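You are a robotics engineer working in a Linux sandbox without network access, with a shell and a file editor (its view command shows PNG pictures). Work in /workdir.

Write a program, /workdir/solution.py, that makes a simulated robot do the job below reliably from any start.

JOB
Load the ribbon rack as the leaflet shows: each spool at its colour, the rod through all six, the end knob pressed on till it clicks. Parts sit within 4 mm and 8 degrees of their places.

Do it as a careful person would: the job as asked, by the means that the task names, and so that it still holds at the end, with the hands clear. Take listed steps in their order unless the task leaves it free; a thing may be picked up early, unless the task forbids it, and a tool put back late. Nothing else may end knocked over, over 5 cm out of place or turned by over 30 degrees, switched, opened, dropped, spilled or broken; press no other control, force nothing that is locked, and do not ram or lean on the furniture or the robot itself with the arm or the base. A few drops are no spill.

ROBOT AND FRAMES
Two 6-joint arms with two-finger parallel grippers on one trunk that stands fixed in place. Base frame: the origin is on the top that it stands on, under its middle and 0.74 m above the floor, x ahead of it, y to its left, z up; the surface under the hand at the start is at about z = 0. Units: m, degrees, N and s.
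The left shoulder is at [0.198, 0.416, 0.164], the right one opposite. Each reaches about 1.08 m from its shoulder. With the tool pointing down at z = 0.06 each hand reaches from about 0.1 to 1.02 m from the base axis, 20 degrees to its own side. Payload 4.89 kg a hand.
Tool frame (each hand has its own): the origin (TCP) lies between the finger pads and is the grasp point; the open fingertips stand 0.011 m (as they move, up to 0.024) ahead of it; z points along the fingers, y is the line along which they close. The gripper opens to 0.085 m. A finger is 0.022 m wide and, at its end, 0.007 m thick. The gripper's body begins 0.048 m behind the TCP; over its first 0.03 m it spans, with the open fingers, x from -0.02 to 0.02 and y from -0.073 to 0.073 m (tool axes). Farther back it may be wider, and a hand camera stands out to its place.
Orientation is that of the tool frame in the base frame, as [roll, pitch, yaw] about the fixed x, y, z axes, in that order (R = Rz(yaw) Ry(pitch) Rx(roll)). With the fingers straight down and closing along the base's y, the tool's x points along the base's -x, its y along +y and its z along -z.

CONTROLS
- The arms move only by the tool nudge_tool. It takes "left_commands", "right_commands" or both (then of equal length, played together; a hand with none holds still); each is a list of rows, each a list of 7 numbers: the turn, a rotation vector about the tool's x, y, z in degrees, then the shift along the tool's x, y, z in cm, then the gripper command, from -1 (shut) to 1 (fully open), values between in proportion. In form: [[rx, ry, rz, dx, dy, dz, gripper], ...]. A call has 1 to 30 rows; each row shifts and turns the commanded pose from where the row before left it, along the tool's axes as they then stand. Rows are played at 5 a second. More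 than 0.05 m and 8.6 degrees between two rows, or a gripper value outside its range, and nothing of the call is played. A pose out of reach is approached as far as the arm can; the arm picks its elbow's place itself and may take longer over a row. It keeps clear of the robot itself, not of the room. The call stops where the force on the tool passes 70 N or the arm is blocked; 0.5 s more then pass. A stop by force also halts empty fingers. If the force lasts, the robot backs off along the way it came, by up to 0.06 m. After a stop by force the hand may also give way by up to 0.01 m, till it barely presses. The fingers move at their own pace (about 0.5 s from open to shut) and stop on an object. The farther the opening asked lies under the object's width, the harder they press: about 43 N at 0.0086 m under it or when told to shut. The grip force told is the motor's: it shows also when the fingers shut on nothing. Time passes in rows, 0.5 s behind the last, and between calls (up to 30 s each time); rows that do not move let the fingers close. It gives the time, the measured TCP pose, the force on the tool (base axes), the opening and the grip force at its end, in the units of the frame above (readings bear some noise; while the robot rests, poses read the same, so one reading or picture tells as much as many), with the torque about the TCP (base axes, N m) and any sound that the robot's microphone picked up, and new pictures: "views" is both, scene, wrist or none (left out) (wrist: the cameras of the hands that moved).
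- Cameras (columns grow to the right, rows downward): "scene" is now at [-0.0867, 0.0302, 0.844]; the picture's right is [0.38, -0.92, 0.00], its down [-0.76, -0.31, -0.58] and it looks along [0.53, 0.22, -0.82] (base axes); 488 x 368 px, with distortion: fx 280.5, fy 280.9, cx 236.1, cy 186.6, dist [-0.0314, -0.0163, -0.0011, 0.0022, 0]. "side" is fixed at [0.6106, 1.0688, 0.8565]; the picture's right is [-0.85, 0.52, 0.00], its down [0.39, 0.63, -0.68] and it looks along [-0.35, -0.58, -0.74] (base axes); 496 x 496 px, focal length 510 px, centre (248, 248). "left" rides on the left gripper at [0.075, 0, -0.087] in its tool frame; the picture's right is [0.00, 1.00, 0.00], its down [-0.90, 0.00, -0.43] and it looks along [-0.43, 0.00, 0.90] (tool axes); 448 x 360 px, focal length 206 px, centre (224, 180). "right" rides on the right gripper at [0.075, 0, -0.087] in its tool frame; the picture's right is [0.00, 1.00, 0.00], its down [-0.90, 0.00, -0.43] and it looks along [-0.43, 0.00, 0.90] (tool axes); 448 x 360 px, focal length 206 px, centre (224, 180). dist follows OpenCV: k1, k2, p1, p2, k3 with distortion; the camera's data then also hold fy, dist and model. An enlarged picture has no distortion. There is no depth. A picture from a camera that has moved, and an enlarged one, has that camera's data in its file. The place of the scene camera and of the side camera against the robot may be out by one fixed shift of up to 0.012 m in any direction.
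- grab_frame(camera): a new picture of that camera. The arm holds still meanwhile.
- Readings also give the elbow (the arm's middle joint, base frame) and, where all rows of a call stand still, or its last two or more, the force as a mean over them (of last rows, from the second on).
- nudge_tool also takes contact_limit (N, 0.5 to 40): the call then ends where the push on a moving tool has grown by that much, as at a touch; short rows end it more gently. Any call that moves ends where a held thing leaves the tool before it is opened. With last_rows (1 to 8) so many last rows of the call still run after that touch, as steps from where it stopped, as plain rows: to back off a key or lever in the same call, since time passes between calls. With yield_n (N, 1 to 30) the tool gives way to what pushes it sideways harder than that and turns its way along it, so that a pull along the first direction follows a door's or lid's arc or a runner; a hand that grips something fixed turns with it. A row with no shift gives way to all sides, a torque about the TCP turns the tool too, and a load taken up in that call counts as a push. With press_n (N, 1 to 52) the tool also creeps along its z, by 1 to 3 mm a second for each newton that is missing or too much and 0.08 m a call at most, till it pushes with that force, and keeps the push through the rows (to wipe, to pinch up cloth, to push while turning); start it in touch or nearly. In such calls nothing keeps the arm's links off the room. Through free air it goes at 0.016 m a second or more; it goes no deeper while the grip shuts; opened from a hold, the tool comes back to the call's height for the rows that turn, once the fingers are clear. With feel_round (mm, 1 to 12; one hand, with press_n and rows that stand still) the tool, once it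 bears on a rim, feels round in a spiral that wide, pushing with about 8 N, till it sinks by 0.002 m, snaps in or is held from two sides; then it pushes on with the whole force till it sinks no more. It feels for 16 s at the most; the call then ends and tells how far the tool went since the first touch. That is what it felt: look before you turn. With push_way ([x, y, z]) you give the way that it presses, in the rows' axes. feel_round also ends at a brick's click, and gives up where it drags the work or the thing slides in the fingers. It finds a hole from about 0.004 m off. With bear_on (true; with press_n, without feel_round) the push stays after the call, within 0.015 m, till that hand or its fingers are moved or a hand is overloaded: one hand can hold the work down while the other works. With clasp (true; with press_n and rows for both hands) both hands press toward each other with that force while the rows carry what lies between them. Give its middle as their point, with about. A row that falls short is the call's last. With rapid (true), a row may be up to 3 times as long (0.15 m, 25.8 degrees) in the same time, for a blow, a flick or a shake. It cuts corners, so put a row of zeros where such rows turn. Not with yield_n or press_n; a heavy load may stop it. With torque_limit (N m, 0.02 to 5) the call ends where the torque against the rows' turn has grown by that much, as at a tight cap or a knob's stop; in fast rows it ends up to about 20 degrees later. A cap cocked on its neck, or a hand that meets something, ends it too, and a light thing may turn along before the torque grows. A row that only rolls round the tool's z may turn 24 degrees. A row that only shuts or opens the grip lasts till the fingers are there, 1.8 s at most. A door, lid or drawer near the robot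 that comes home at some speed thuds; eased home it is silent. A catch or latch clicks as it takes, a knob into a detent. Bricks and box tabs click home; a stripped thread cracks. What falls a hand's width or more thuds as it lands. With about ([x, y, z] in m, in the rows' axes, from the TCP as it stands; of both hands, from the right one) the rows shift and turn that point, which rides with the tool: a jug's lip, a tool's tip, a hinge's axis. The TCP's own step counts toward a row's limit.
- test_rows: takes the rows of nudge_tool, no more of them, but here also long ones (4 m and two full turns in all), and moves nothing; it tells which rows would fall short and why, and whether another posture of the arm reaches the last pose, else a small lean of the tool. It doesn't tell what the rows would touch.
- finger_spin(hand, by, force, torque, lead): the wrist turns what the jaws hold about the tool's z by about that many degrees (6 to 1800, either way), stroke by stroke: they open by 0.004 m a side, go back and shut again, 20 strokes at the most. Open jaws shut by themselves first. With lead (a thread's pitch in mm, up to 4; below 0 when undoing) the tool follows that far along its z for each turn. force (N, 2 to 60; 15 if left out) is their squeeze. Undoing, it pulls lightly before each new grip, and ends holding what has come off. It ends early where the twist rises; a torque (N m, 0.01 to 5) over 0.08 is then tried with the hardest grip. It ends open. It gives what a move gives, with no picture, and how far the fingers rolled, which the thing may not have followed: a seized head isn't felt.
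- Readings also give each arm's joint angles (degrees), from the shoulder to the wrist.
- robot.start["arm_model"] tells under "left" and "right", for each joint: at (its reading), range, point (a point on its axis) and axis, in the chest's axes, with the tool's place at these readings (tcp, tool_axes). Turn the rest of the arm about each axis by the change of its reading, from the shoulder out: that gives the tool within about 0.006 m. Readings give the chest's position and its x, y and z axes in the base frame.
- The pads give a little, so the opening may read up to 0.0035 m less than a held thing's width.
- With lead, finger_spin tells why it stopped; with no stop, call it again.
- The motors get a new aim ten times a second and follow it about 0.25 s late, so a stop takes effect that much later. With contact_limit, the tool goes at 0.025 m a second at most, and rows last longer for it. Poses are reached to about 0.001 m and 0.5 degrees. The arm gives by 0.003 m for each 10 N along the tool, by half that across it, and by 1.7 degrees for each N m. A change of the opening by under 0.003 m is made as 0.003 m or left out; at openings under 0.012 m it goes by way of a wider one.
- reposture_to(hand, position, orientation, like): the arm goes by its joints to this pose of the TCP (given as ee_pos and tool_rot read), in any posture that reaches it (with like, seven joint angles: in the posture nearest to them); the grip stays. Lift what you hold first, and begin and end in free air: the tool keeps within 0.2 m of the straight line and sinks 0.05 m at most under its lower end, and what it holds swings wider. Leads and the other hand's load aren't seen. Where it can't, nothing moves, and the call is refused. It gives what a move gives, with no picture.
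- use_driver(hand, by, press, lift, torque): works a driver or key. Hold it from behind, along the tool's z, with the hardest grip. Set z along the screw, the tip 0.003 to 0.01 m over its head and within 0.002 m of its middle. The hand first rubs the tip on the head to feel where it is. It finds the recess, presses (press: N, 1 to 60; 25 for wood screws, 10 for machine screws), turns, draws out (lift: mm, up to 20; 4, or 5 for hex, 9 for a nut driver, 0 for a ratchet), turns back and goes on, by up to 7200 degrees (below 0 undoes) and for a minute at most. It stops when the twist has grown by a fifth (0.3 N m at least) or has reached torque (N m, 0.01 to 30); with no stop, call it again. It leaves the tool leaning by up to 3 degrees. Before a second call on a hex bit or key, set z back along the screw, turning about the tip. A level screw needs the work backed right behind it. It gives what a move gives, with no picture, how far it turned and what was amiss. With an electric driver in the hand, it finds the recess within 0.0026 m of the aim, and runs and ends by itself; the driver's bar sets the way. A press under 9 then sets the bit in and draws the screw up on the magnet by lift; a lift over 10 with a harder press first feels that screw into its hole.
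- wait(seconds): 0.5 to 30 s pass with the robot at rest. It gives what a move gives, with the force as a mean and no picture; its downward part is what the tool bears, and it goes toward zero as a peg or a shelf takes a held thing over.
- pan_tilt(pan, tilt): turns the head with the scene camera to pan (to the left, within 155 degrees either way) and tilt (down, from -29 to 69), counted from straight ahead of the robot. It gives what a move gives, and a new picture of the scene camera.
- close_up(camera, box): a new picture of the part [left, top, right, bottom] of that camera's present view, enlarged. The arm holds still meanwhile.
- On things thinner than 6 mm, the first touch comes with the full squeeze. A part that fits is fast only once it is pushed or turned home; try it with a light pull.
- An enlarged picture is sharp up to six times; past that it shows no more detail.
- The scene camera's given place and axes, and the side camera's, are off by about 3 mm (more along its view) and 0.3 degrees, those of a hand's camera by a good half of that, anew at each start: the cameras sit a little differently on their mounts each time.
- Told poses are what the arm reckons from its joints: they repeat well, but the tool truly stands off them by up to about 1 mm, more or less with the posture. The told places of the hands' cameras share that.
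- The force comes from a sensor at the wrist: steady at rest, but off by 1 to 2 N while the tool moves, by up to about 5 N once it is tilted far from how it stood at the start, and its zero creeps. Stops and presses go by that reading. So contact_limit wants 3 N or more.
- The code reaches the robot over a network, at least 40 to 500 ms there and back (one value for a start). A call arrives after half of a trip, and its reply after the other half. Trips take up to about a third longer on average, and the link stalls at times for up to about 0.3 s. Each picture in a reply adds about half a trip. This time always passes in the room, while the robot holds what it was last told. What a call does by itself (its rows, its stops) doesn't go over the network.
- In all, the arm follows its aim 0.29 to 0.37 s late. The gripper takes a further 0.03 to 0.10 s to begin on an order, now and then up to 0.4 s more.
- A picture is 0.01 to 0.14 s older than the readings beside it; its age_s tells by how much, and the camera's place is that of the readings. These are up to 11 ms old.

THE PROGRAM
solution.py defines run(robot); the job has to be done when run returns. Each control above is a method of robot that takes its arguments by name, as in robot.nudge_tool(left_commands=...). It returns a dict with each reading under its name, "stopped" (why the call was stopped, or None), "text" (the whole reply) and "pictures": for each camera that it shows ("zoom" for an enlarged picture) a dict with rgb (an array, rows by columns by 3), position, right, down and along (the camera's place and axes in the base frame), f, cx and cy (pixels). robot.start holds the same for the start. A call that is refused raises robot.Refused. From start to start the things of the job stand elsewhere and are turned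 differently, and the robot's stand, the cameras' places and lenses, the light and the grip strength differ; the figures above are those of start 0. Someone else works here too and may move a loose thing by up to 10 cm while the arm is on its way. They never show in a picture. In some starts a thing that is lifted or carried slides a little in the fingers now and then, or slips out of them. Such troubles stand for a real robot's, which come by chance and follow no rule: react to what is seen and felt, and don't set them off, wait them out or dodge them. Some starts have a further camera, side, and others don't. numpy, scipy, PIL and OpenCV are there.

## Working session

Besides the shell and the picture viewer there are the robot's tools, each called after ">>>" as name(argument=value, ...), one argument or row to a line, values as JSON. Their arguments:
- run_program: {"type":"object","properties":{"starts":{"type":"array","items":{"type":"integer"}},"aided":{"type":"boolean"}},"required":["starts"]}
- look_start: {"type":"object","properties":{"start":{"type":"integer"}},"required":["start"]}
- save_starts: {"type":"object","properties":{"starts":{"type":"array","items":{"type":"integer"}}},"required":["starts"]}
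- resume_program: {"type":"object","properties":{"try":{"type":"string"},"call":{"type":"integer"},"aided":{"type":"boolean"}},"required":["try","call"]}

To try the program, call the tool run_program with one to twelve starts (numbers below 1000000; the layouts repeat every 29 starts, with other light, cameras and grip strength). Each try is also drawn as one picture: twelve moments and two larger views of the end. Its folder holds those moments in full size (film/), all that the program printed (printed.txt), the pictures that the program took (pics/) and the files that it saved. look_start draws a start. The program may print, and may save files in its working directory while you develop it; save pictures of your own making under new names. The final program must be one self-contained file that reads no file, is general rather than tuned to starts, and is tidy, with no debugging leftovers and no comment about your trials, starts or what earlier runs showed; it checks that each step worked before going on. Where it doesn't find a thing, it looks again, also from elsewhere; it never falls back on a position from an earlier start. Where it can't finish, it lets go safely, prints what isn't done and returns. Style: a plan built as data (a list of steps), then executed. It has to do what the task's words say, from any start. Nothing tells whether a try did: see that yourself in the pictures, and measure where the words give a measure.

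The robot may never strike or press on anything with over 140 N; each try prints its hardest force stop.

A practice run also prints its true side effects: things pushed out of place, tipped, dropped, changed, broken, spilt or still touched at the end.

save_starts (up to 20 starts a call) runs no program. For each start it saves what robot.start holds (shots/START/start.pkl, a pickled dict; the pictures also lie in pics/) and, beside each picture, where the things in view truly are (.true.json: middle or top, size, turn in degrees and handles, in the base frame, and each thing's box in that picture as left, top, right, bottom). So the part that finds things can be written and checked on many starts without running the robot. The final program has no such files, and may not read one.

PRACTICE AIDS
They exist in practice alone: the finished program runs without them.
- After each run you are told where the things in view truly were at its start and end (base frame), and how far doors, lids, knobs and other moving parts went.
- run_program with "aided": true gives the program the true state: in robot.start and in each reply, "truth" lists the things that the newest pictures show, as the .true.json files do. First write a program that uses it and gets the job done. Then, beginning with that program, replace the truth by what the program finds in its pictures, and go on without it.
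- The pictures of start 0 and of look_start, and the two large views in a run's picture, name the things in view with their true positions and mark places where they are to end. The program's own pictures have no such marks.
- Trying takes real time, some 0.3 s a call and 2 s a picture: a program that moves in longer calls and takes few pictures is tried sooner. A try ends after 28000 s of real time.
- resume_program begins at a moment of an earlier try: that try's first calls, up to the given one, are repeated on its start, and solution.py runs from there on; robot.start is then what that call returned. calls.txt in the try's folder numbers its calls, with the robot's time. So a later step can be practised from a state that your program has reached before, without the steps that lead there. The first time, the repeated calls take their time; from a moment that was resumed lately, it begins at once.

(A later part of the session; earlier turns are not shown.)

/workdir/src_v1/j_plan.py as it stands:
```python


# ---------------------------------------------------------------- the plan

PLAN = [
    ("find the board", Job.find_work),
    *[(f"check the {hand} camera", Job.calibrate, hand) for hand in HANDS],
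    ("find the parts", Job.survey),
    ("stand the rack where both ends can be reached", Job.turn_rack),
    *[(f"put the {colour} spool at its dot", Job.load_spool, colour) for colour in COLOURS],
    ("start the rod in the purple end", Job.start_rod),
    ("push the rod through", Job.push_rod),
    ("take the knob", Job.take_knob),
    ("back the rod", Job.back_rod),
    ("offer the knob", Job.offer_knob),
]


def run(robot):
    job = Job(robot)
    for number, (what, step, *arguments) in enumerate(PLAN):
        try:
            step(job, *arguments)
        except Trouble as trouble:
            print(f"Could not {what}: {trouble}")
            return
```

>>> resume_program(
  try="016_start85",
  call=300,
)

```text
start 85: the program crashed; ended at 788 s after 121 calls; force stops 0; side effects: rib knob is still touched; picture: runs/019_start85/film.png
truly, at the start (base frame, m): ribbon rack middle [0.379, -0.237, 0.04], turned -169.0 degrees; red ribbon spool middle [0.331, -0.603, 0.022], turned -128.0 degrees; orange ribbon spool middle [0.379, -0.024, 0.022], turned -90.0 degrees; yellow ribbon spool middle [0.202, -0.502, 0.02], turned 159.0 degrees; green ribbon spool middle [0.209, 0.082, 0.022], turned 169.0 degrees; blue ribbon spool middle [0.398, 0.093, 0.022], turned 18.0 degrees; purple ribbon spool middle [0.295, -0.058, 0.022], turned 72.0 degrees; spool rod middle [0.457, -0.446, 0.03], turned -180.0 degrees; rod end knob middle [0.422, -0.087, 0.02], turned 35.0 degrees; rod rest middle [0.456, -0.443, 0.02], turned -90.0 degrees; storage label middle [0.267, 0.225, 0.075], turned -90.0 degrees; ribbon rack leaflet middle [0.629, -0.242, 0.142], turned -90.0 degrees; label feeder middle [0.293, 0.225, 0.038], turned -90.0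 degrees; grey work board middle [0.47, -0.243, 0.005], turned -90.0 degrees
truly, at the end (base frame, m): ribbon rack middle [0.327, -0.254, 0.04], turned -77.0 degrees; red ribbon spool middle [0.315, -0.173, 0.051], turned -167.0 degrees; orange ribbon spool middle [0.322, -0.205, 0.051], turned 13.0 degrees; yellow ribbon spool middle [0.329, -0.235, 0.051], turned 12.0 degrees; green ribbon spool middle [0.336, -0.267, 0.051], turned 13.0 degrees; blue ribbon spool middle [0.343, -0.298, 0.051], turned 12.0 degrees; purple ribbon spool middle [0.35, -0.329, 0.051], turned 13.0 degrees; spool rod middle [0.333, -0.256, 0.053], turned -167.0 degrees; rod end knob middle [0.416, -0.075, 0.02], turned 35.0 degrees; grey work board middle [0.47, -0.243, 0.004], turned -90.0 degrees; ribbon rack leaflet middle [0.629, -0.242, 0.142], turned -90.0 degrees; label feeder middle [0.293, 0.225, 0.038], turned -90.0 degrees; storage label middle [0.267, 0.225, 0.075], turned -90.0 degrees; rod rest middle [0.456, -0.443, 0.02], turned -90.0 degrees
55 0.01 0 grip 31.3 0.022 3/0.0 6/0.3 9/0.4 14/0.5 17/0.6 19/0.8 13/4.4 13/5.5
55 0.011 0 grip 31.9 0.022 1/0.1 6/0.2 9/0.3 12/0.4 14/0.4 16/0.8 17/1.9 17/3.0 18/3.9 20/4.3 22/5.0 22/5.6
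55 0.012 0 grip 32.0 0.022 3/0.1 6/0.2 9/0.3 12/0.2 16/0.6 17/1.5 17/2.8 16/4.2 18/4.6 20/5.5
moved
55 0.014 0 grip 31.5 0.0216 5/0.2 8/0.2 11/0.3 14/0.4 16/0.4 14/1.9 16/2.9 17/3.9 17/4.4 18/6.0
55 0.015 0 grip 31.5 0.022 4/0.2 6/0.3 8/0.4 11/0.3 14/0.4 16/0.6 16/1.6 17/3.4 17/4.3 18/5.4
55 0.016 0 grip 32.0 0.0216 3/0.1 6/0.3 9/0.3 12/0.3 14/0.4 17/1.9 18/2.5 20/2.7 17/4.6 18/5.5
Traceback (most recent call last):
  File "solution.py", line 2041, in run
    if not job.take("left", "knob", grips[cost.argmin()]):
           ~~~~~~~~^^^^^^^^^^^^^^^^^^^^^^^^^^^^^^^^^^^^^^
  File "solution.py", line 1417, in take
    self.shut(hand, name)
    ~~~~~~~~~^^^^^^^^^^^^
  File "solution.py", line 1425, in shut
    raise Trouble(f"the {hand} fingers shut to {reached / MM:.0f} mm, not to {WIDTH[name] / MM:.0f} mm")
<run_path>.Trouble: the left fingers shut to 0 mm, not to 22 mm
```

```bash
cd /workdir && ls && wc -l src/*.py && cat build.sh resume.sh && cat x_slip.py && cat src/j_plan.py
```

```text
build.sh
c1.py
c2.py
c3.py
c4.py
dev.py
devwrap.py
ed.py
exp.py
lg.sh
m1.py
mont.py
p1.py
p2.py
pic.py
pics
pr.py
q1.py
q2.py
resume.sh
runs
shots
solution.py
src
src_v1
src_v2
st.py
start0
summ.py
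summ2.py
t1.py
tri.py
v
x_hang.py
x_knob.py
x_slip.py
xlib.py
  262 src/a_base.py
  106 src/b_arm.py
  224 src/c_body.py
  149 src/d_vision.py
  140 src/e_finders.py
  126 src/f_table.py
  240 src/g_planner.py
  227 src/h_hands.py
  429 src/i_job.py
   42 src/j_plan.py
 1945 total
#!/bin/bash
# ./build.sh dev | final
cd /workdir
if [ "$1" = final ]; then cat src/*.py > solution.py; else cat src/*.py devwrap.py $2 > solution.py; fi
python3 -c "import ast;ast.parse(open('solution.py').read())" && wc -l solution.py
#!/bin/bash
# ./resume.sh RUN CALL [extra.py]: dev build that restores the state saved at that call
cd /workdir; ./build.sh dev $3
python3 -c "
import zlib,base64
print('_RESUME = %r' % base64.b64encode(zlib.compress(open('runs/$1/state_%03d.pkl' % $2,'rb').read())).decode())" >> solution.py

def run(robot):
    job = Job(robot); body, table = job.body, job.table
    _SKIP[0] = None
    for lean, spare, side in [(55, s * MM, 0) for s in (10, 11, 12, 13, 14, 15, 16, 17)] + [(0, s * MM, 0) for s in (9, 11, 12, 15, 17)]:
        pose = table.pose("knob")
        def g(spin):
            if lean: return pose @ turn(z=spin) @ leaning_grip(KNOB_HALF, 0.022, lean, spare)
            return pose @ turn(z=spin) @ shift(side, 0, KNOB_HALF - spare - fingertip(0.022))
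        grips = np.array([g(s) for s in range(0, 360, 12)])
        cost = job.planner.cost("left", grips, [0.022, 0.046], ["knob"]) + job.planner.effort("left", grips)
        if not job.take("left", "knob", grips[cost.argmin()]):
            print("moved"); continue
        z0 = body.pose("left")[2, 3]; f0 = body.force("left"); out = []; aim0 = body.aim["left"]
        for i in range(16):
            body.play({"left": [raised(body.aim["left"], -1.2 * MM)]})
            f = (body.force("left") - f0)[2]; dz = (z0 - body.pose("left")[2, 3]) / MM
            out.append(f"{f:.0f}/{dz:.1f}")
            if f > 45 or dz > 5: break
        print(lean, spare, side, "grip", body.reading["left_grasp_force"], body.opening("left"), " ".join(out))
        body.play({"left": straight(body.aim["left"], raised(aim0, -dz * MM), 3 * MM)})
        job.release("left", 0.046); table.loose["knob"] = pose
        job.rise("left", 0.085)


# ---------------------------------------------------------------- the plan

Step = collections.namedtuple("Step", "what action arguments", defaults=[()])

PLAN = [
    Step("find the board", Job.find_work),
    Step("find the rack", Job.find_rack),
    *[Step(f"check the {hand} camera", Job.calibrate, [hand]) for hand in HANDS],
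    Step("find the parts", Job.find_parts),
    Step("stand the rack where both ends can be reached", Job.turn_rack),
    *[Step(f"put the {colour} spool at its dot", Job.load_spool, [colour]) for colour in COLOURS],
    Step("check the six spools", Job.check_spools),
    Step("start the rod in the purple end", Job.start_rod),
    Step("push the rod through", Job.push_rod),
    Step("set the knob on the rod at the red end", Job.start_knob),
    Step("press the knob till it clicks", Job.press_knob),
    Step("check the knob", Job.check_knob),
    Step("take the hands clear", Job.withdraw),
]
RETREAT = [Step("let go", Job.let_go), Step("take the hands clear", Job.withdraw)]
ATTEMPTS = 4


def run(robot):
    """Work through the plan. After a trouble, retreat and go through it again: finished steps pass at once."""
    job, steps = Job(robot), collections.deque(PLAN)
    failures = collections.Counter()
    while steps:
        step = steps.popleft()
        try:
            step.action(job, *step.arguments)
        except Trouble as trouble:
            print(f"Could not {step.what}: {trouble}.")
            failures[step.what] += 1
            if max(failures.values()) < ATTEMPTS:
                steps = collections.deque(RETREAT + PLAN)
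            elif failures[step.what] == ATTEMPTS:
                steps = collections.deque(RETREAT)
    undone = job.undone()
    print("Not done: " + "; ".join(undone) + "." if undone else "The rack is loaded and the knob has clicked.")
```

```bash
cd /workdir && cat src/a_base.py && cat src/i_job.py
```

```text
"""Load the ribbon rack: six spools at their colours, the rod through them, the end knob pressed on.

The hand cameras find every part and measure it again right before it is gripped or fitted.
A model of both arms and of the table decides which hand does a step and how it is held.
Poses are 4 x 4 matrices in the base frame; lengths are in metres, angles in degrees.
"""
import collections
import contextlib
import copy
import itertools
import math
import re

import cv2
import numpy as np
from scipy.spatial.transform import Rotation

MM = 0.001
UP = np.array([0.0, 0.0, 1.0])
HANDS = ("left", "right")
OTHER = {"left": "right", "right": "left"}
COLOURS = ("red", "orange", "yellow", "green", "blue", "purple")

# The ranges of hue, saturation and brightness (the board's grey is 1) of each tint.
TINTS = {
    "red": ((340, 370), (0.35, 2), (0.08, 9)), "orange": ((11, 29), (0.53, 2), (0.15, 9)),
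    "yellow": ((40, 72), (0.33, 2), (0.15, 9)), "green": ((90, 170), (0.2, 2), (0.08, 9)),
    "blue": ((195, 243), (0.28, 2), (0.08, 9)), "purple": ((252, 320), (0.2, 2), (0.08, 9)),
    "wood": ((27, 44), (0.24, 2), (0.33, 9)), "brown": ((4, 27), (0.24, 0.76), (0.06, 1.3)),
    "paper": ((-90, 450), (-1, 0.2), (1.25, 9))}

# The work board and the leaflet that leans on it.
BOARD_DEPTH, BOARD_WIDTH, BOARD_TOP = 0.52, 0.78, 9 * MM
LEAFLET_WIDTH, LEAFLET_LENGTH, LEAFLET_SLOPE = 0.42, 0.30, 63

# The rack's frame lies on the board under the rod's middle; x runs from red to purple.
SLOT_X = {colour: (i - 2.5) * 32.2 * MM for i, colour in enumerate(COLOURS)}
DOT_Y, DOT_Z, DOT_RADIUS = -42 * MM, 11.6 * MM, 6.9 * MM
PLATE_INNER, PLATE_OUTER, PLATE_TOP, PLATE_HALF_WIDTH = 95 * MM, 107 * MM, 62 * MM, 33 * MM
HOLE_Z, SEAT_Z, DIVIDER_TOP, RAIL_HALF_WIDTH = 44.3 * MM, 41.6 * MM, 30 * MM, 27 * MM

# Round parts have z as their axis. The knob's z points out of its bore, the rod's out of its tip.
SPOOL_RADIUS, SPOOL_HALF, RING_OUTER, RING_INNER = 28 * MM, 13 * MM, 15 * MM, 9 * MM
KNOB_RADIUS, KNOB_HALF = 11 * MM, 11 * MM
KNOB_PROFILE = np.array([(-11, 7), (-7, 11), (10, 11), (11, 10)]) * MM
ROD_RADIUS, ROD_SHAFT, ROD_LENGTH, ROD_CONE, REST_AXIS_Z = 4.75 * MM, 227 * MM, 249 * MM, 9 * MM, 21 * MM

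# The width at which each part is gripped, and how far the fingers open for it.
WIDTH = {"rack": 2 * RAIL_HALF_WIDTH, "rod": 2 * ROD_RADIUS, "knob": 2 * KNOB_RADIUS,
         **dict.fromkeys(COLOURS, 2 * SPOOL_RADIUS)}
OPENING = {"rack": 76 * MM, "rod": 30 * MM, "knob": 46 * MM, **dict.fromkeys(COLOURS, 76 * MM)}

# The gripper and its camera, in the tool frame.
FULL_OPENING, FINGER_HALF = 85 * MM, 11 * MM
CAMERA_PLACE, CLEAR_SIGHT = np.array([0.075, 0.0, -0.087]), np.array([-0.2, 0.0, 0.98])
CLEAR_SLOPES = np.array([(-0.55, -0.9), (0.25, 0.9)])


class Trouble(Exception):
    """A step did not work; the message says what was seen or felt."""


class NoRoom(Trouble):
    """No pose serves for what was to be done."""


def title(name):
    return f"{name} spool" if name in COLOURS else name


# ---------------------------------------------------------------- geometry

def unit(v):
    return v / np.linalg.norm(v, axis=-1, keepdims=True)


def shift(x=0.0, y=0.0, z=0.0):
    pose = np.eye(4)
    pose[:3, 3] = x, y, z
    return pose


def turn(x=0.0, y=0.0, z=0.0):
    """The rotation by a rotation vector given in degrees."""
    pose = np.eye(4)
    pose[:3, :3] = Rotation.from_rotvec([x, y, z], degrees=True).as_matrix()
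    return pose


def frame(origin, z, x=None):
    """The pose with this origin and z axis whose x axis lies nearest to x."""
    z = unit(np.asarray(z, float))
    x = np.eye(3)[np.argmin(np.abs(z))] if x is None else np.asarray(x, float)
    x = unit(x - z * (x @ z))
    pose = shift(*origin)
    pose[:3, :3] = np.column_stack([x, np.cross(z, x), z])
    return pose


def level(x, y, z, yaw):
    return shift(x, y, z) @ turn(z=yaw)


def downward(x, y, z, yaw=0.0, lean=0.0):
    """A tool pose that points down; a positive lean brings the camera to the upper side."""
    return level(x, y, z, yaw) @ turn(y=180 + lean)


def inverse(pose):
    return np.linalg.inv(pose)


def place(pose):
    return pose[..., :3, 3]


def axis(pose):
    return pose[..., :3, 2]


def yaw_of(pose):
    return math.degrees(math.atan2(pose[1, 0], pose[0, 0]))


def apply(pose, points):
    return np.asarray(points) @ pose[:3, :3].T + pose[:3, 3]


def raised(pose, height):
    return shift(z=height) @ pose


def moved(pose, vector):
    return shift(*vector) @ pose


def distance(a, b):
    return float(np.linalg.norm(place(a) - place(b)))


def angle_between(a, b):
    return math.degrees(math.acos(np.clip(unit(a) @ unit(b), -1, 1)))


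def rotation_between(a, b):
    """The rotation vector, in degrees and in a's axes, that turns pose a into pose b."""
    return Rotation.from_matrix(a[:3, :3].T @ b[:3, :3]).as_rotvec(degrees=True)


def straight(a, b, step=0.01, swing=5.0):
    """Evenly spaced poses from a (left out) to b."""
    rotation = rotation_between(a, b)
    count = max(1, math.ceil(distance(a, b) / step), math.ceil(np.linalg.norm(rotation) / swing))
    share = np.arange(1, count + 1)[:, None] / count
    poses = np.tile(np.eye(4), (count, 1, 1))
    poses[:, :3, :3] = a[:3, :3] @ Rotation.from_rotvec(share * rotation, degrees=True).as_matrix()
    poses[:, :3, 3] = place(a) + share * (place(b) - place(a))
    return poses


def middle_of(points):
    return (points.min(0) + points.max(0)) / 2


def line(first, last, count):
    return np.linspace(first, last, count)


def circle(radius, z=0.0, count=48):
    angles = np.linspace(0, 2 * np.pi, count, endpoint=False)
    return np.column_stack([radius * np.cos(angles), radius * np.sin(angles), np.full(count, z)])


class Solid:
    """A box, or a cylinder about its own z, given by its pose and its half sizes."""

    def __init__(self, pose, half, is_round=False):
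        self.pose, self.half, self.is_round = pose, np.array(half, float), is_round
        self.extent = np.abs(pose[:3, :3]) @ self.half

    def distance(self, points):
        local = np.abs((points - place(self.pose)) @ self.pose[:3, :3])
        if self.is_round:
            over = np.stack([np.hypot(local[..., 0], local[..., 1]) - self.half[0],
                             local[..., 2] - self.half[2]], -1)
        else:
            over = local - self.half
        return np.linalg.norm(np.maximum(over, 0), axis=-1) + np.minimum(over.max(-1), 0)

    def skin(self, step=0.012):
        """Points spread over the surface."""
        spans = [np.linspace(-h, h, math.ceil(2 * h / step) + 1) for h in self.half]
        if self.is_round:
            count = max(6, math.ceil(2 * np.pi * self.half[0] / step))
            points = np.vstack([circle(self.half[0], z, count) for z in spans[2]])
        else:
            points = np.array(list(itertools.product(*spans)))
            points = points[np.isclose(np.abs(points), self.half).any(1)]
        return apply(self.pose, points)


def block(pose, xs, ys, zs):
    """The box that spans these ranges in the frame of the pose."""
    low, high = np.sort([xs, ys, zs], axis=1).T
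    return Solid(pose @ shift(*(low + high) / 2), (high - low) / 2)


def drum(pose, radius, zs):
    """The cylinder about the pose's z that spans this range."""
    return Solid(pose @ shift(z=sum(zs) / 2), (radius, radius, abs(zs[1] - zs[0]) / 2), True)


def solids_of(name, pose):
    """The simple bodies that stand for a part."""
    if name in COLOURS:
        return [drum(pose, SPOOL_RADIUS, (-SPOOL_HALF, SPOOL_HALF))]
    if name == "knob":
        return [drum(pose, KNOB_RADIUS, (-KNOB_HALF, KNOB_HALF))]
    if name == "rod":
        return [drum(pose, ROD_RADIUS, (-ROD_SHAFT, 0)), drum(pose, KNOB_RADIUS, (-ROD_LENGTH, -ROD_SHAFT))]
    if name == "rest":
        posts = [block(pose, (-0.016, 0.016), (s * 0.07, s * 0.085), (0, 0.022)) for s in (-1, 1)]
        return posts + [block(pose, (-0.016, 0.016), (-0.085, 0.085), (0, 0.005))]
    plates = [block(pose, (s * PLATE_INNER, s * PLATE_OUTER), (-PLATE_HALF_WIDTH, PLATE_HALF_WIDTH),
                    (DOT_Z, PLATE_TOP)) for s in (-1, 1)]
    return plates + [block(pose, (-0.115, 0.115), (-0.051, 0.041), (0, DOT_Z)),
                     block(pose, (-PLATE_INNER, PLATE_INNER), (-RAIL_HALF_WIDTH, RAIL_HALF_WIDTH),
                           (DOT_Z, DIVIDER_TOP))]


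def room_around(balls, solids, enough=0.04):
    """For each set of balls (..., count, 4), its least distance from the solids, up to `enough`."""
    flat = balls.reshape(-1, 4)
    room = np.full(len(flat), enough)
    for solid in solids:
        low = np.flatnonzero(flat[:, 2] - flat[:, 3] < solid.pose[2, 3] + solid.extent[2] + enough)
        offset = np.abs(flat[low, :2] - solid.pose[:2, 3]) - solid.extent[:2]
        near = low[offset.max(1) - flat[low, 3] < enough]
        room[near] = np.minimum(room[near], solid.distance(flat[near, :3]) - flat[near, 3])
    return room.reshape(balls.shape[:-1]).min(-1)


def room_between(a, b):
    """The least distance between two sets of balls (..., count, 4)."""
    squares = ((a[..., :3] ** 2).sum(-1)[..., :, None] + (b[..., :3] ** 2).sum(-1)[..., None, :]
               - 2 * a[..., :3] @ np.swapaxes(b[..., :3], -1, -2))
    return (np.sqrt(np.maximum(squares, 0)) - a[..., :, None, 3] - b[..., None, :, 3]).min((-1, -2))


def as_balls(points, radius=0.0):
    points = np.asarray(points, float)
    return np.concatenate([points, np.full(points.shape[:-1] + (1,), radius)], -1)


def balls_of(name, pose):
    return as_balls(np.vstack([solid.skin() for solid in solids_of(name, pose)]))


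def carried(poses, balls):
    """Balls given in a moving frame, at each of its poses."""
    centres = balls[:, :3] @ np.swapaxes(poses[:, :3, :3], 1, 2) + poses[:, None, :3, 3]
    return np.concatenate([centres, np.broadcast_to(balls[:, 3:], centres.shape[:2] + (1,))], -1)


# ---------------------------------------------------------------- the steps of the job

class Job(Worker):
    """Each step looks at how things stand, does what is left of it and checks the result."""

    MOST_PRESS = 55.0

    def undone(self):
        """What the job still lacks, in words."""
        fitted = self.table.fitted
        lacks = [f"the {colour} spool is not in its slot" for colour in COLOURS if colour not in fitted]
        lacks += ["the rod is not through"] * int(self.table.rod_out() > 2.5 * MM)
        return lacks + ["the knob has not clicked onto the rod"] * ("knob" not in fitted or not self.body.clicked)

    # Finding things.

    def find_work(self):
        body, table = self.body, self.table
        if table.board is not None:
            return
        body.play({hand: straight(aim, raised(aim, max(0.0, 0.4 - aim[2, 3])), 0.04) for hand, aim in body.aim.items()})
        pictures = []
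        for x, y in ((0.3, 0.35), (0.34, 0.15), (0.26, 0.5)):
            for hand, side in (("right", -1), ("left", 1)):
                self.travel(hand, downward(x, side * y, 0.4))
                pictures.append(self.eyes.wide(hand))
            board = find_board(pictures)
            leaflet = None if board is None else find_leaflet(pictures, board)
            if leaflet is not None:
                table.board, table.leaflet = board, leaflet
                return
        raise Trouble("the board and its leaflet are not to be seen")

    def overviews(self):
        """Ever more pictures of the board, from straight above and then from other sides, with the area to search."""
        (front, back), _ = self.table.area(0.06)
        corners = np.array([(x, y, 0) for x in (-0.175, 0.175) for y in (-0.225, 0.225)])
        rounds = ((0, 0, 0.2, 0.06), (180, 15, 0.3, 0.06), (90, 0, 0.12, 0.15), (-90, 0, 0.4, 0.3))
        for yaw, lean, spread, margin in rounds:
            pictures = []
            for y in (-spread, spread):
                middle = ((front + back) / 2, self.table.board[1, 3] + y, BOARD_TOP)
                with contextlib.suppress(NoRoom):
                    hand = self.face(middle + corners, 0.44, yaws=yaw + np.array([0, -25, 25]), leans=(lean,))
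                    pictures.append(self.eyes.close(hand, middle + corners) if margin < 0.1 else self.eyes.wide(hand))
            if pictures:
                yield pictures, self.table.area(margin)

    def seek(self, names):
        """Look over the table until all the named parts are found."""
        table, missing = self.table, list(names)
        table.surveyed = False
        for pictures, area in self.overviews():
            for name in list(missing):
                pose = self.locate(name, pictures, area)
                if pose is not None:
                    table.loose[name] = pose
                    missing.remove(name)
            if not missing:
                return
        raise Trouble(f"the {title(missing[0])} is not to be seen")

    def calibrate(self, hand):
        """Learn how the hand's camera sits on its mount, from the rack's dots seen from all sides."""
        if hand in self.eyes.checked:
            return
        self.inspect("rack", 0.26, hands=[hand])
        rack = self.table.pose("rack")
        dots, pictures = key_points("rack", rack), []
        options = self.planner.views(hand, dots, 0.24, range(0, 360, 15), (0, -25, 25))
        for yaw in (-135, -45, 45, 135):
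            wanted = downward(0, 0, 0, yaw)
            pose, = self.planner.cheapest([(cost + np.linalg.norm(rotation_between(pose, wanted)) / 25, pose)
                                           for cost, pose in options], "look at the rack")
            self.travel(hand, pose)
            pictures.append(self.eyes.close(hand, dots))
        rack, found, mount = fit(pictures, shapes_of("rack"), rack, (0.01, 0.01, 0.5 * MM, 0, 0, 3), 6 * MM,
                                 mount_freedom=(2 * MM,) * 3 + (0.2,) * 3)
        if np.mean(found) < 0.7:
            raise Trouble("the views of the rack do not agree")
        self.table.loose["rack"], self.eyes.mount[hand] = rack, mount
        self.eyes.checked.add(hand)

    def find_rack(self):
        self.seek(["rack"])

    def find_parts(self):
        """See what is in the rack and find every other part."""
        table = self.table
        self.review_slots()
        if "rest" in table.loose and "rod" not in table.loose and "knob" not in table.fitted:
            self.review_rod()
        missing = [name for name in ("rod", "knob", *COLOURS) if name not in table.fitted]
        if missing:
            self.seek(missing)
        if "rest" not in table.loose:
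            rod = table.pose("rod")
            x, y, _ = place(rod @ shift(z=-ROD_LENGTH / 2))
            table.loose["rest"] = frame((x, y, BOARD_TOP), UP, np.cross(axis(rod), UP))
        table.surveyed = True

    def review_slots(self):
        """See from above which spools sit in their slots."""
        table = self.table
        rack = table.pose("rack")
        points = np.vstack([key_points("rack", rack)] + [key_points(name, rack @ seat(name)) for name in COLOURS])
< truncated lines 371-401 >
...   # The rack and the spools.

    def turn_rack(self):
        """Stand the empty rack across the board, its purple end to the right, where both ends can be reached."""
        for _ in range(4):
            move = None if self.table.fitted else self.planner.rack_move()
            if move is None:
                return
            hand, grip, goal = move
            if self.take(hand, "rack", grip):
                self.rise(hand, 0.02)
                self.set_down(hand, goal)
            self.inspect("rack")
        raise Trouble("the rack does not come to stand where both its ends can be reached")

    def pick_up(self, name, ways):
        """Take a spool or the knob in a way that leads to its place; while there is none, set it on its rim."""
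        for _ in range(6):
            options = ways()
            if options:
                hand, grip = self.planner.cheapest(options, f"take the {title(name)}")
                if self.take(hand, name, grip):
                    self.rise(hand, 0.03)
                    return hand
            else:
                hand, grip, stand = self.planner.standing_up(name)
                if self.take(hand, name, grip):
                    self.rise(hand, 0.035)
                    self.set_down(hand, stand)
        raise Trouble(f"the {title(name)} does not stay in place")

    def load_spool(self, colour):
        """Stand the spool on its rim, take it from above and lower it into the slot at its dot."""
        body, table = self.body, self.table
        if colour in table.fitted:
            return
        hand = self.pick_up(colour, lambda: self.planner.seatings(colour))
        if not any(self.lower_spool(hand, colour) for _ in range(4)):
            raise Trouble(f"the {colour} spool does not go down into its slot")
        self.release(hand, 0.068)
        table.fitted[colour] = seat(colour)
        body.slide(hand, raised(body.aim[hand], 0.03), 0.01)
        self.rise(hand, 0.05)

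    def lower_spool(self, hand, colour):
        """Measure the held spool and the rack in one picture and lower the spool. Returns whether it is seated."""
        body, table = self.body, self.table
        over = self.planner.over_slot(colour, table.pose("rack"))
        self.travel(hand, raised(over, 0.074), [over])
        tool, dots = body.pose(hand), key_points("rack", table.pose("rack"))
        near = dots[np.argsort(np.linalg.norm(dots - place(tool @ shift(0.045)), axis=1))[:4]]
        picture = self.eyes.close(hand, np.vstack([near, key_points(colour, tool @ body.held[hand][1])]), 8 * MM)
        self.refit_held(hand, picture)
        if self.refit_rack([picture], 2) > 5 * MM:
            return False
        rack, (_, held) = table.pose("rack"), body.held[hand]
        goal = with_part_at(frame(place(rack @ seat(colour)), over[:3, 0] @ rack[:3, 0] * rack[:3, 0]),
                            frame(place(held), axis(held) * axis(held)[0]))
        clear_of_plate = moved(goal, 1.5 * MM * goal[:3, 0] * (colour in ("red", "purple")))
        self.approach(hand, raised(clear_of_plate, 0.06))
        if not body.feel(hand, raised(clear_of_plate, 0.021), 4.0):
            self.settle(hand, raised(goal, 0.021))
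            body.feel(hand, raised(body.aim[hand], -0.026), 4.0, 2.5 * MM)
        if self.way_to(hand, goal, -UP) < 3 * MM:
            return True
        body.slide(hand, raised(body.aim[hand], 0.06), 0.015)
        return False

    def check_spools(self):
        if "rod" not in self.table.fitted:
            self.review_slots()
        for colour in COLOURS:
            if colour not in self.table.fitted:
                raise Trouble(f"the {colour} spool does not sit in its slot")

    # The rod.

    def start_rod(self):
        """Take the rod by its shaft and slide its first half in from the purple end."""
        table, planner = self.table, self.planner
        if "rod" in table.fitted:
            return
        heading = yaw_of(frame((0, 0, 0), UP, axis(table.pose("rod"))))
        self.inspect("rod", 0.24, hands=["right"], yaws=heading + np.array([-110, -90, -70, 70, 90, 110]))
        rod, rack = table.pose("rod"), table.pose("rack")
        costs = [(planner.cost("right", [planner.rod_grip(rod, sign), *planner.threading(rack, sign)],
                               [OPENING["rod"]], ["rod"]).sum(), sign) for sign in (1, -1)]
        sign, = planner.cheapest(costs, "take the rod")
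        self.take("right", "rod", planner.rod_grip(rod, sign), look=False)
        self.rise("right", 0.03)
        if not any(self.insert_rod(sign, drop) for drop in (0.5 * MM, 2 * MM, -MM)):
            raise Trouble("the rod does not slide in")
        table.fitted["rod"] = inverse(table.pose("rack")) @ self.release("right", OPENING["rod"])
        self.way_out.clear()
        self.rise("right", 0.05)

    def insert_rod(self, sign, drop):
        """Slide the held rod in, this much under the holes' middle. Returns whether it went in."""
        body = self.body
        self.line_up_rod(sign)
        self.brace_rack()
        rack, (_, held) = self.table.pose("rack"), body.held["right"]
        before = with_part_at(raised(rack @ on_rod_axis(PLATE_OUTER + 4 * MM), -drop), held)
        inside = moved(before, -(Planner.ROD_FIRST_DEPTH + 4 * MM) * rack[:3, 0])
        self.way_out["right"] = moved(before, 0.016 * rack[:3, 0])
        if not body.feel("right", before, self.TOUCH):
            self.settle("right", before, 0.6 * MM, place(held))
            body.feel("right", moved(body.aim["right"], place(inside) - place(before)), 8.0)
        if self.way_to("right", inside, -rack[:3, 0]) < 0.02:
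            return True
        body.slide("right", self.way_out["right"], 8 * MM)
        self.way_out.clear()
        self.unbrace_rack()
        return False

    def line_up_rod(self, sign):
        """Hold the rod before the purple plate and measure it against the rack with the other hand's camera."""
        body, table = self.body, self.table
        rack = table.pose("rack")
        before, inside = self.planner.threading(rack, sign)
        self.travel("right", raised(before, 0.03), [before, inside])
        self.approach("right", before)
        tool = body.pose("right")
        rod = tool @ body.held["right"][1]
        shaft = apply(rod, line((0, 0, -0.13), (0, 0, 0), 8))
        wood = solids_of("rest", table.pose("rest")) + solids_of("rack", rack)

        def dislike(camera):
            sight = unit(shaft - camera)
            behind = as_balls(line(shaft + 0.01 * sight, shaft + 0.08 * sight, 8).reshape(-1, 3))
            return 3 * np.abs(sight @ axis(rod)).mean() + 2 * (room_around(behind, wood) < 0.012)

        pictures = [self.look(np.vstack([shaft, key_points("rack", rack)[2:]]), 0.22, hands=["left"], other_stays=True,
                              dislike=dislike, yaws=range(0, 360, 15), leans=leans)
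                    for leans in ((0, 12), (-25, -35, 50, 60))]
        self.refit_rack(pictures, 4)
        rod, found, _ = fit(pictures, lambda _: [("wood", 1, rod_end(0.13)), ("wood", 1, rod_end(0.02))], rod,
                            (5 * MM, 3 * MM, 8 * MM, 0.7, 3, 0), 0.012, frame(place(rod), axis(rod), UP)[:3, :3])
        if np.mean(found) < 0.5:
            raise Trouble("the rod does not lie in the fingers as it was taken")
        body.hold("right", "rod", inverse(tool) @ rod)

    def brace_rack(self):
        """Set the left fingers behind the red plate, on both sides of its hole, unless they are there."""
        rack = self.table.pose("rack")
        brace, clear = (moved(self.planner.brace(rack), -gap * rack[:3, 0]) for gap in (1.5 * MM, 9.5 * MM))
        if distance(self.body.aim["left"], brace) > 8 * MM:
            self.body.set_opening("left", OPENING["rod"])
            self.travel("left", raised(clear, Planner.HOVER), [clear], other_stays=True)
            self.approach("left", clear)
            self.body.feel("left", brace, self.TOUCH, 2 * MM)

    def unbrace_rack(self):
        self.body.slide("left", moved(self.body.aim["left"], -8 * MM * self.table.pose("rack")[:3, 0]), 4 * MM)
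        self.rise("left", Planner.HOVER)

    def push_rod(self):
        """Take the rod by its head and push it on, held level, until the head lies on the purple plate."""
        body, table = self.body, self.table
        if table.rod_out() < 2.5 * MM:
            return
        self.brace_rack()
        self.review_rod(other_stays=True)
        rack, grip = table.pose("rack"), self.planner.head_grip(table.pose("rod"))
        body.set_opening("right", OPENING["knob"])
        self.travel("right", raised(grip, 0.05), [grip], other_stays=True)
        self.approach("right", grip)
        self.settle("right", grip, 0.6 * MM)
        self.shut("right", "knob")
        inward = -rack[:3, 0]
        home, aim = (moved(pose, table.rod_out() * inward) for pose in (body.pose("right"), body.aim["right"]))
        for aside, drop in ((0, 0.5), (0, 1.5), (0, -1), (1, 0.5), (-1, 0.5), (0, 2.5)):
            goal = moved(aim, rack[:3, :3] @ [-4 * MM, aside * MM, -drop * MM])
            body.feel("right", goal, 12.0)
            out = self.way_to("right", home, inward)
            table.fitted["rod"] = ROD_HOME @ shift(z=-max(out, 0))
            if out < 1.5 * MM:
                break
            body.slide("right", moved(goal, -(out + 0.012) * inward), 5 * MM)
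        body.set_opening("right", OPENING["knob"])
        self.unbrace_rack()
        self.rise("right", Planner.HOVER)
        self.review_rod()
        if table.rod_out() > 2.5 * MM:
            raise Trouble("the rod's head does not lie on the purple plate")

    # The knob.

    def start_knob(self):
        """Slide the knob onto the rod's tip and press it on for as long as it stays put in the fingers."""
        body, table = self.body, self.table
        if "knob" in table.fitted:
            return
        self.pick_up("knob", self.planner.knob_grips)
        self.back_rod()
        body.clicked = False
        if not any(self.offer_knob(drop) for drop in (0, 1.5 * MM, -1.5 * MM)):
            raise Trouble("the knob does not go onto the rod")
        self.squeeze(3.5 * MM)
        table.fitted["knob"] = KNOB_HOME
        self.release("left", OPENING["knob"])
        self.back_away("left")

    def back_away(self, hand):
        self.body.slide(hand, self.way_out.pop(hand), 8 * MM)
        self.rise(hand, Planner.HOVER)

    def set_behind(self, hand, x, gap):
        """Set the edge of the shut fingers behind the end of the rod or of the knob, which lies at x in the rack."""
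        rack, body = self.table.pose("rack"), self.body
        behind = self.planner.backstop(rack, x + math.copysign(0.012, x))
        body.set_opening(hand, 0.0)
        self.travel(hand, raised(behind, Planner.HOVER), [behind], other_stays=bool(self.way_out))
        self.approach(hand, behind)
        self.way_out[hand] = behind
        body.feel(hand, self.planner.backstop(rack, x + math.copysign(gap, x)), 4.0, 2 * MM)

    def back_rod(self):
        """Set the right fingers behind the rod's head, unless they are there."""
        if "right" in self.way_out:
            return
        self.body.set_opening("right", OPENING["rod"])
        self.review_rod()
        if self.table.rod_out() > 4 * MM:
            raise Trouble("the rod has slid back")
        self.set_behind("right", place(ROD_HOME)[0] + ROD_LENGTH, 0.5 * MM)

    def offer_knob(self, drop):
        """Slide the knob onto the rod's tip, this much under the hole's middle. Returns whether it went on."""
        body, table = self.body, self.table
        if "left" in self.way_out:
            body.slide("left", self.way_out.pop("left"), 5 * MM)
        dots = key_points("rack", table.pose("rack"))[:4]
        self.refit_rack([self.look(dots, 0.24, hands=["left"], other_stays=True)])
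        knob = raised(table.pose("rack") @ KNOB_HOME, -drop)
        far = with_part_at(knob @ shift(z=-0.03), body.held["left"][1])
        self.travel("left", raised(far, 0.03), [far], other_stays=True)
        self.refit_held("left", self.eyes.close("left", key_points("knob", body.pose("left") @ body.held["left"][1])))
        held = body.held["left"][1]
        far, near, home = (with_part_at(knob @ shift(z=-gap), held) for gap in (0.03, 0.018, 0))
        self.approach("left", far)
        self.way_out["left"] = far
        self.approach("left", near)
        self.settle("left", near, 0.4 * MM, place(held))
        body.feel("left", moved(body.aim["left"], place(home) - place(near)), 4.0, 2 * MM)
        return self.way_to("left", home, axis(knob)) < 7 * MM

    def squeeze(self, travel):
        """Move the hands toward each other until the knob clicks, it takes too much force or they close in so far."""
        body, along = self.body, self.table.pose("rack")[:3, 0]
        eased, unloaded, apart = dict(body.aim), body.force("left"), distance(*map(body.pose, HANDS))
        for _ in range(25):
            if (body.clicked or (unloaded - body.force("left")) @ along > self.MOST_PRESS
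                    or apart - distance(*map(body.pose, HANDS)) > travel):
                break
            if body.play({hand: [moved(body.aim[hand], step * along)]
                          for hand, step in (("left", 1.2 * MM), ("right", -0.8 * MM))}):
                break
        body.play({hand: straight(body.aim[hand], eased[hand], 3 * MM) for hand in HANDS})

    def press_knob(self):
        """Unless the knob has clicked, press it home with the edge of the shut left fingers."""
        if not self.body.clicked:
            self.back_rod()
            knob = self.review_knob(hands=["left"], other_stays=True)
            self.set_behind("left", place(knob)[0] - KNOB_HALF, 0.0)
            self.squeeze(0.012)
            self.back_away("left")
        if "right" in self.way_out:
            self.back_away("right")
        if not self.body.clicked:
            raise Trouble("the knob does not click")

    def review_knob(self, **options):
        """See that the knob sits on the rod. Returns its pose in the rack's frame."""
        table = self.table
        rack = table.pose("rack")
        picture = self.look(np.vstack([key_points("knob", rack @ KNOB_HOME), key_points("rack", rack)[:4]]), 0.22,
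                            dislike=above(apply(rack, [-PLATE_OUTER - 0.02, -0.03, 0])), **options)
        self.refit_rack([picture])
        rack = table.pose("rack")
        knob = find_on_axis("knob", [picture], [rack @ KNOB_HOME @ shift(z=-z) for z in (0, 6 * MM)], rack)
        if knob is None:
            if not self.body.clicked:
                table.fitted.pop("knob")
            raise Trouble("the knob is not to be seen on the rod")
        return inverse(rack) @ knob

    def check_knob(self):
        if distance(self.review_knob(), KNOB_HOME) > 4 * MM:
            raise Trouble("the knob does not sit against the red plate")
```

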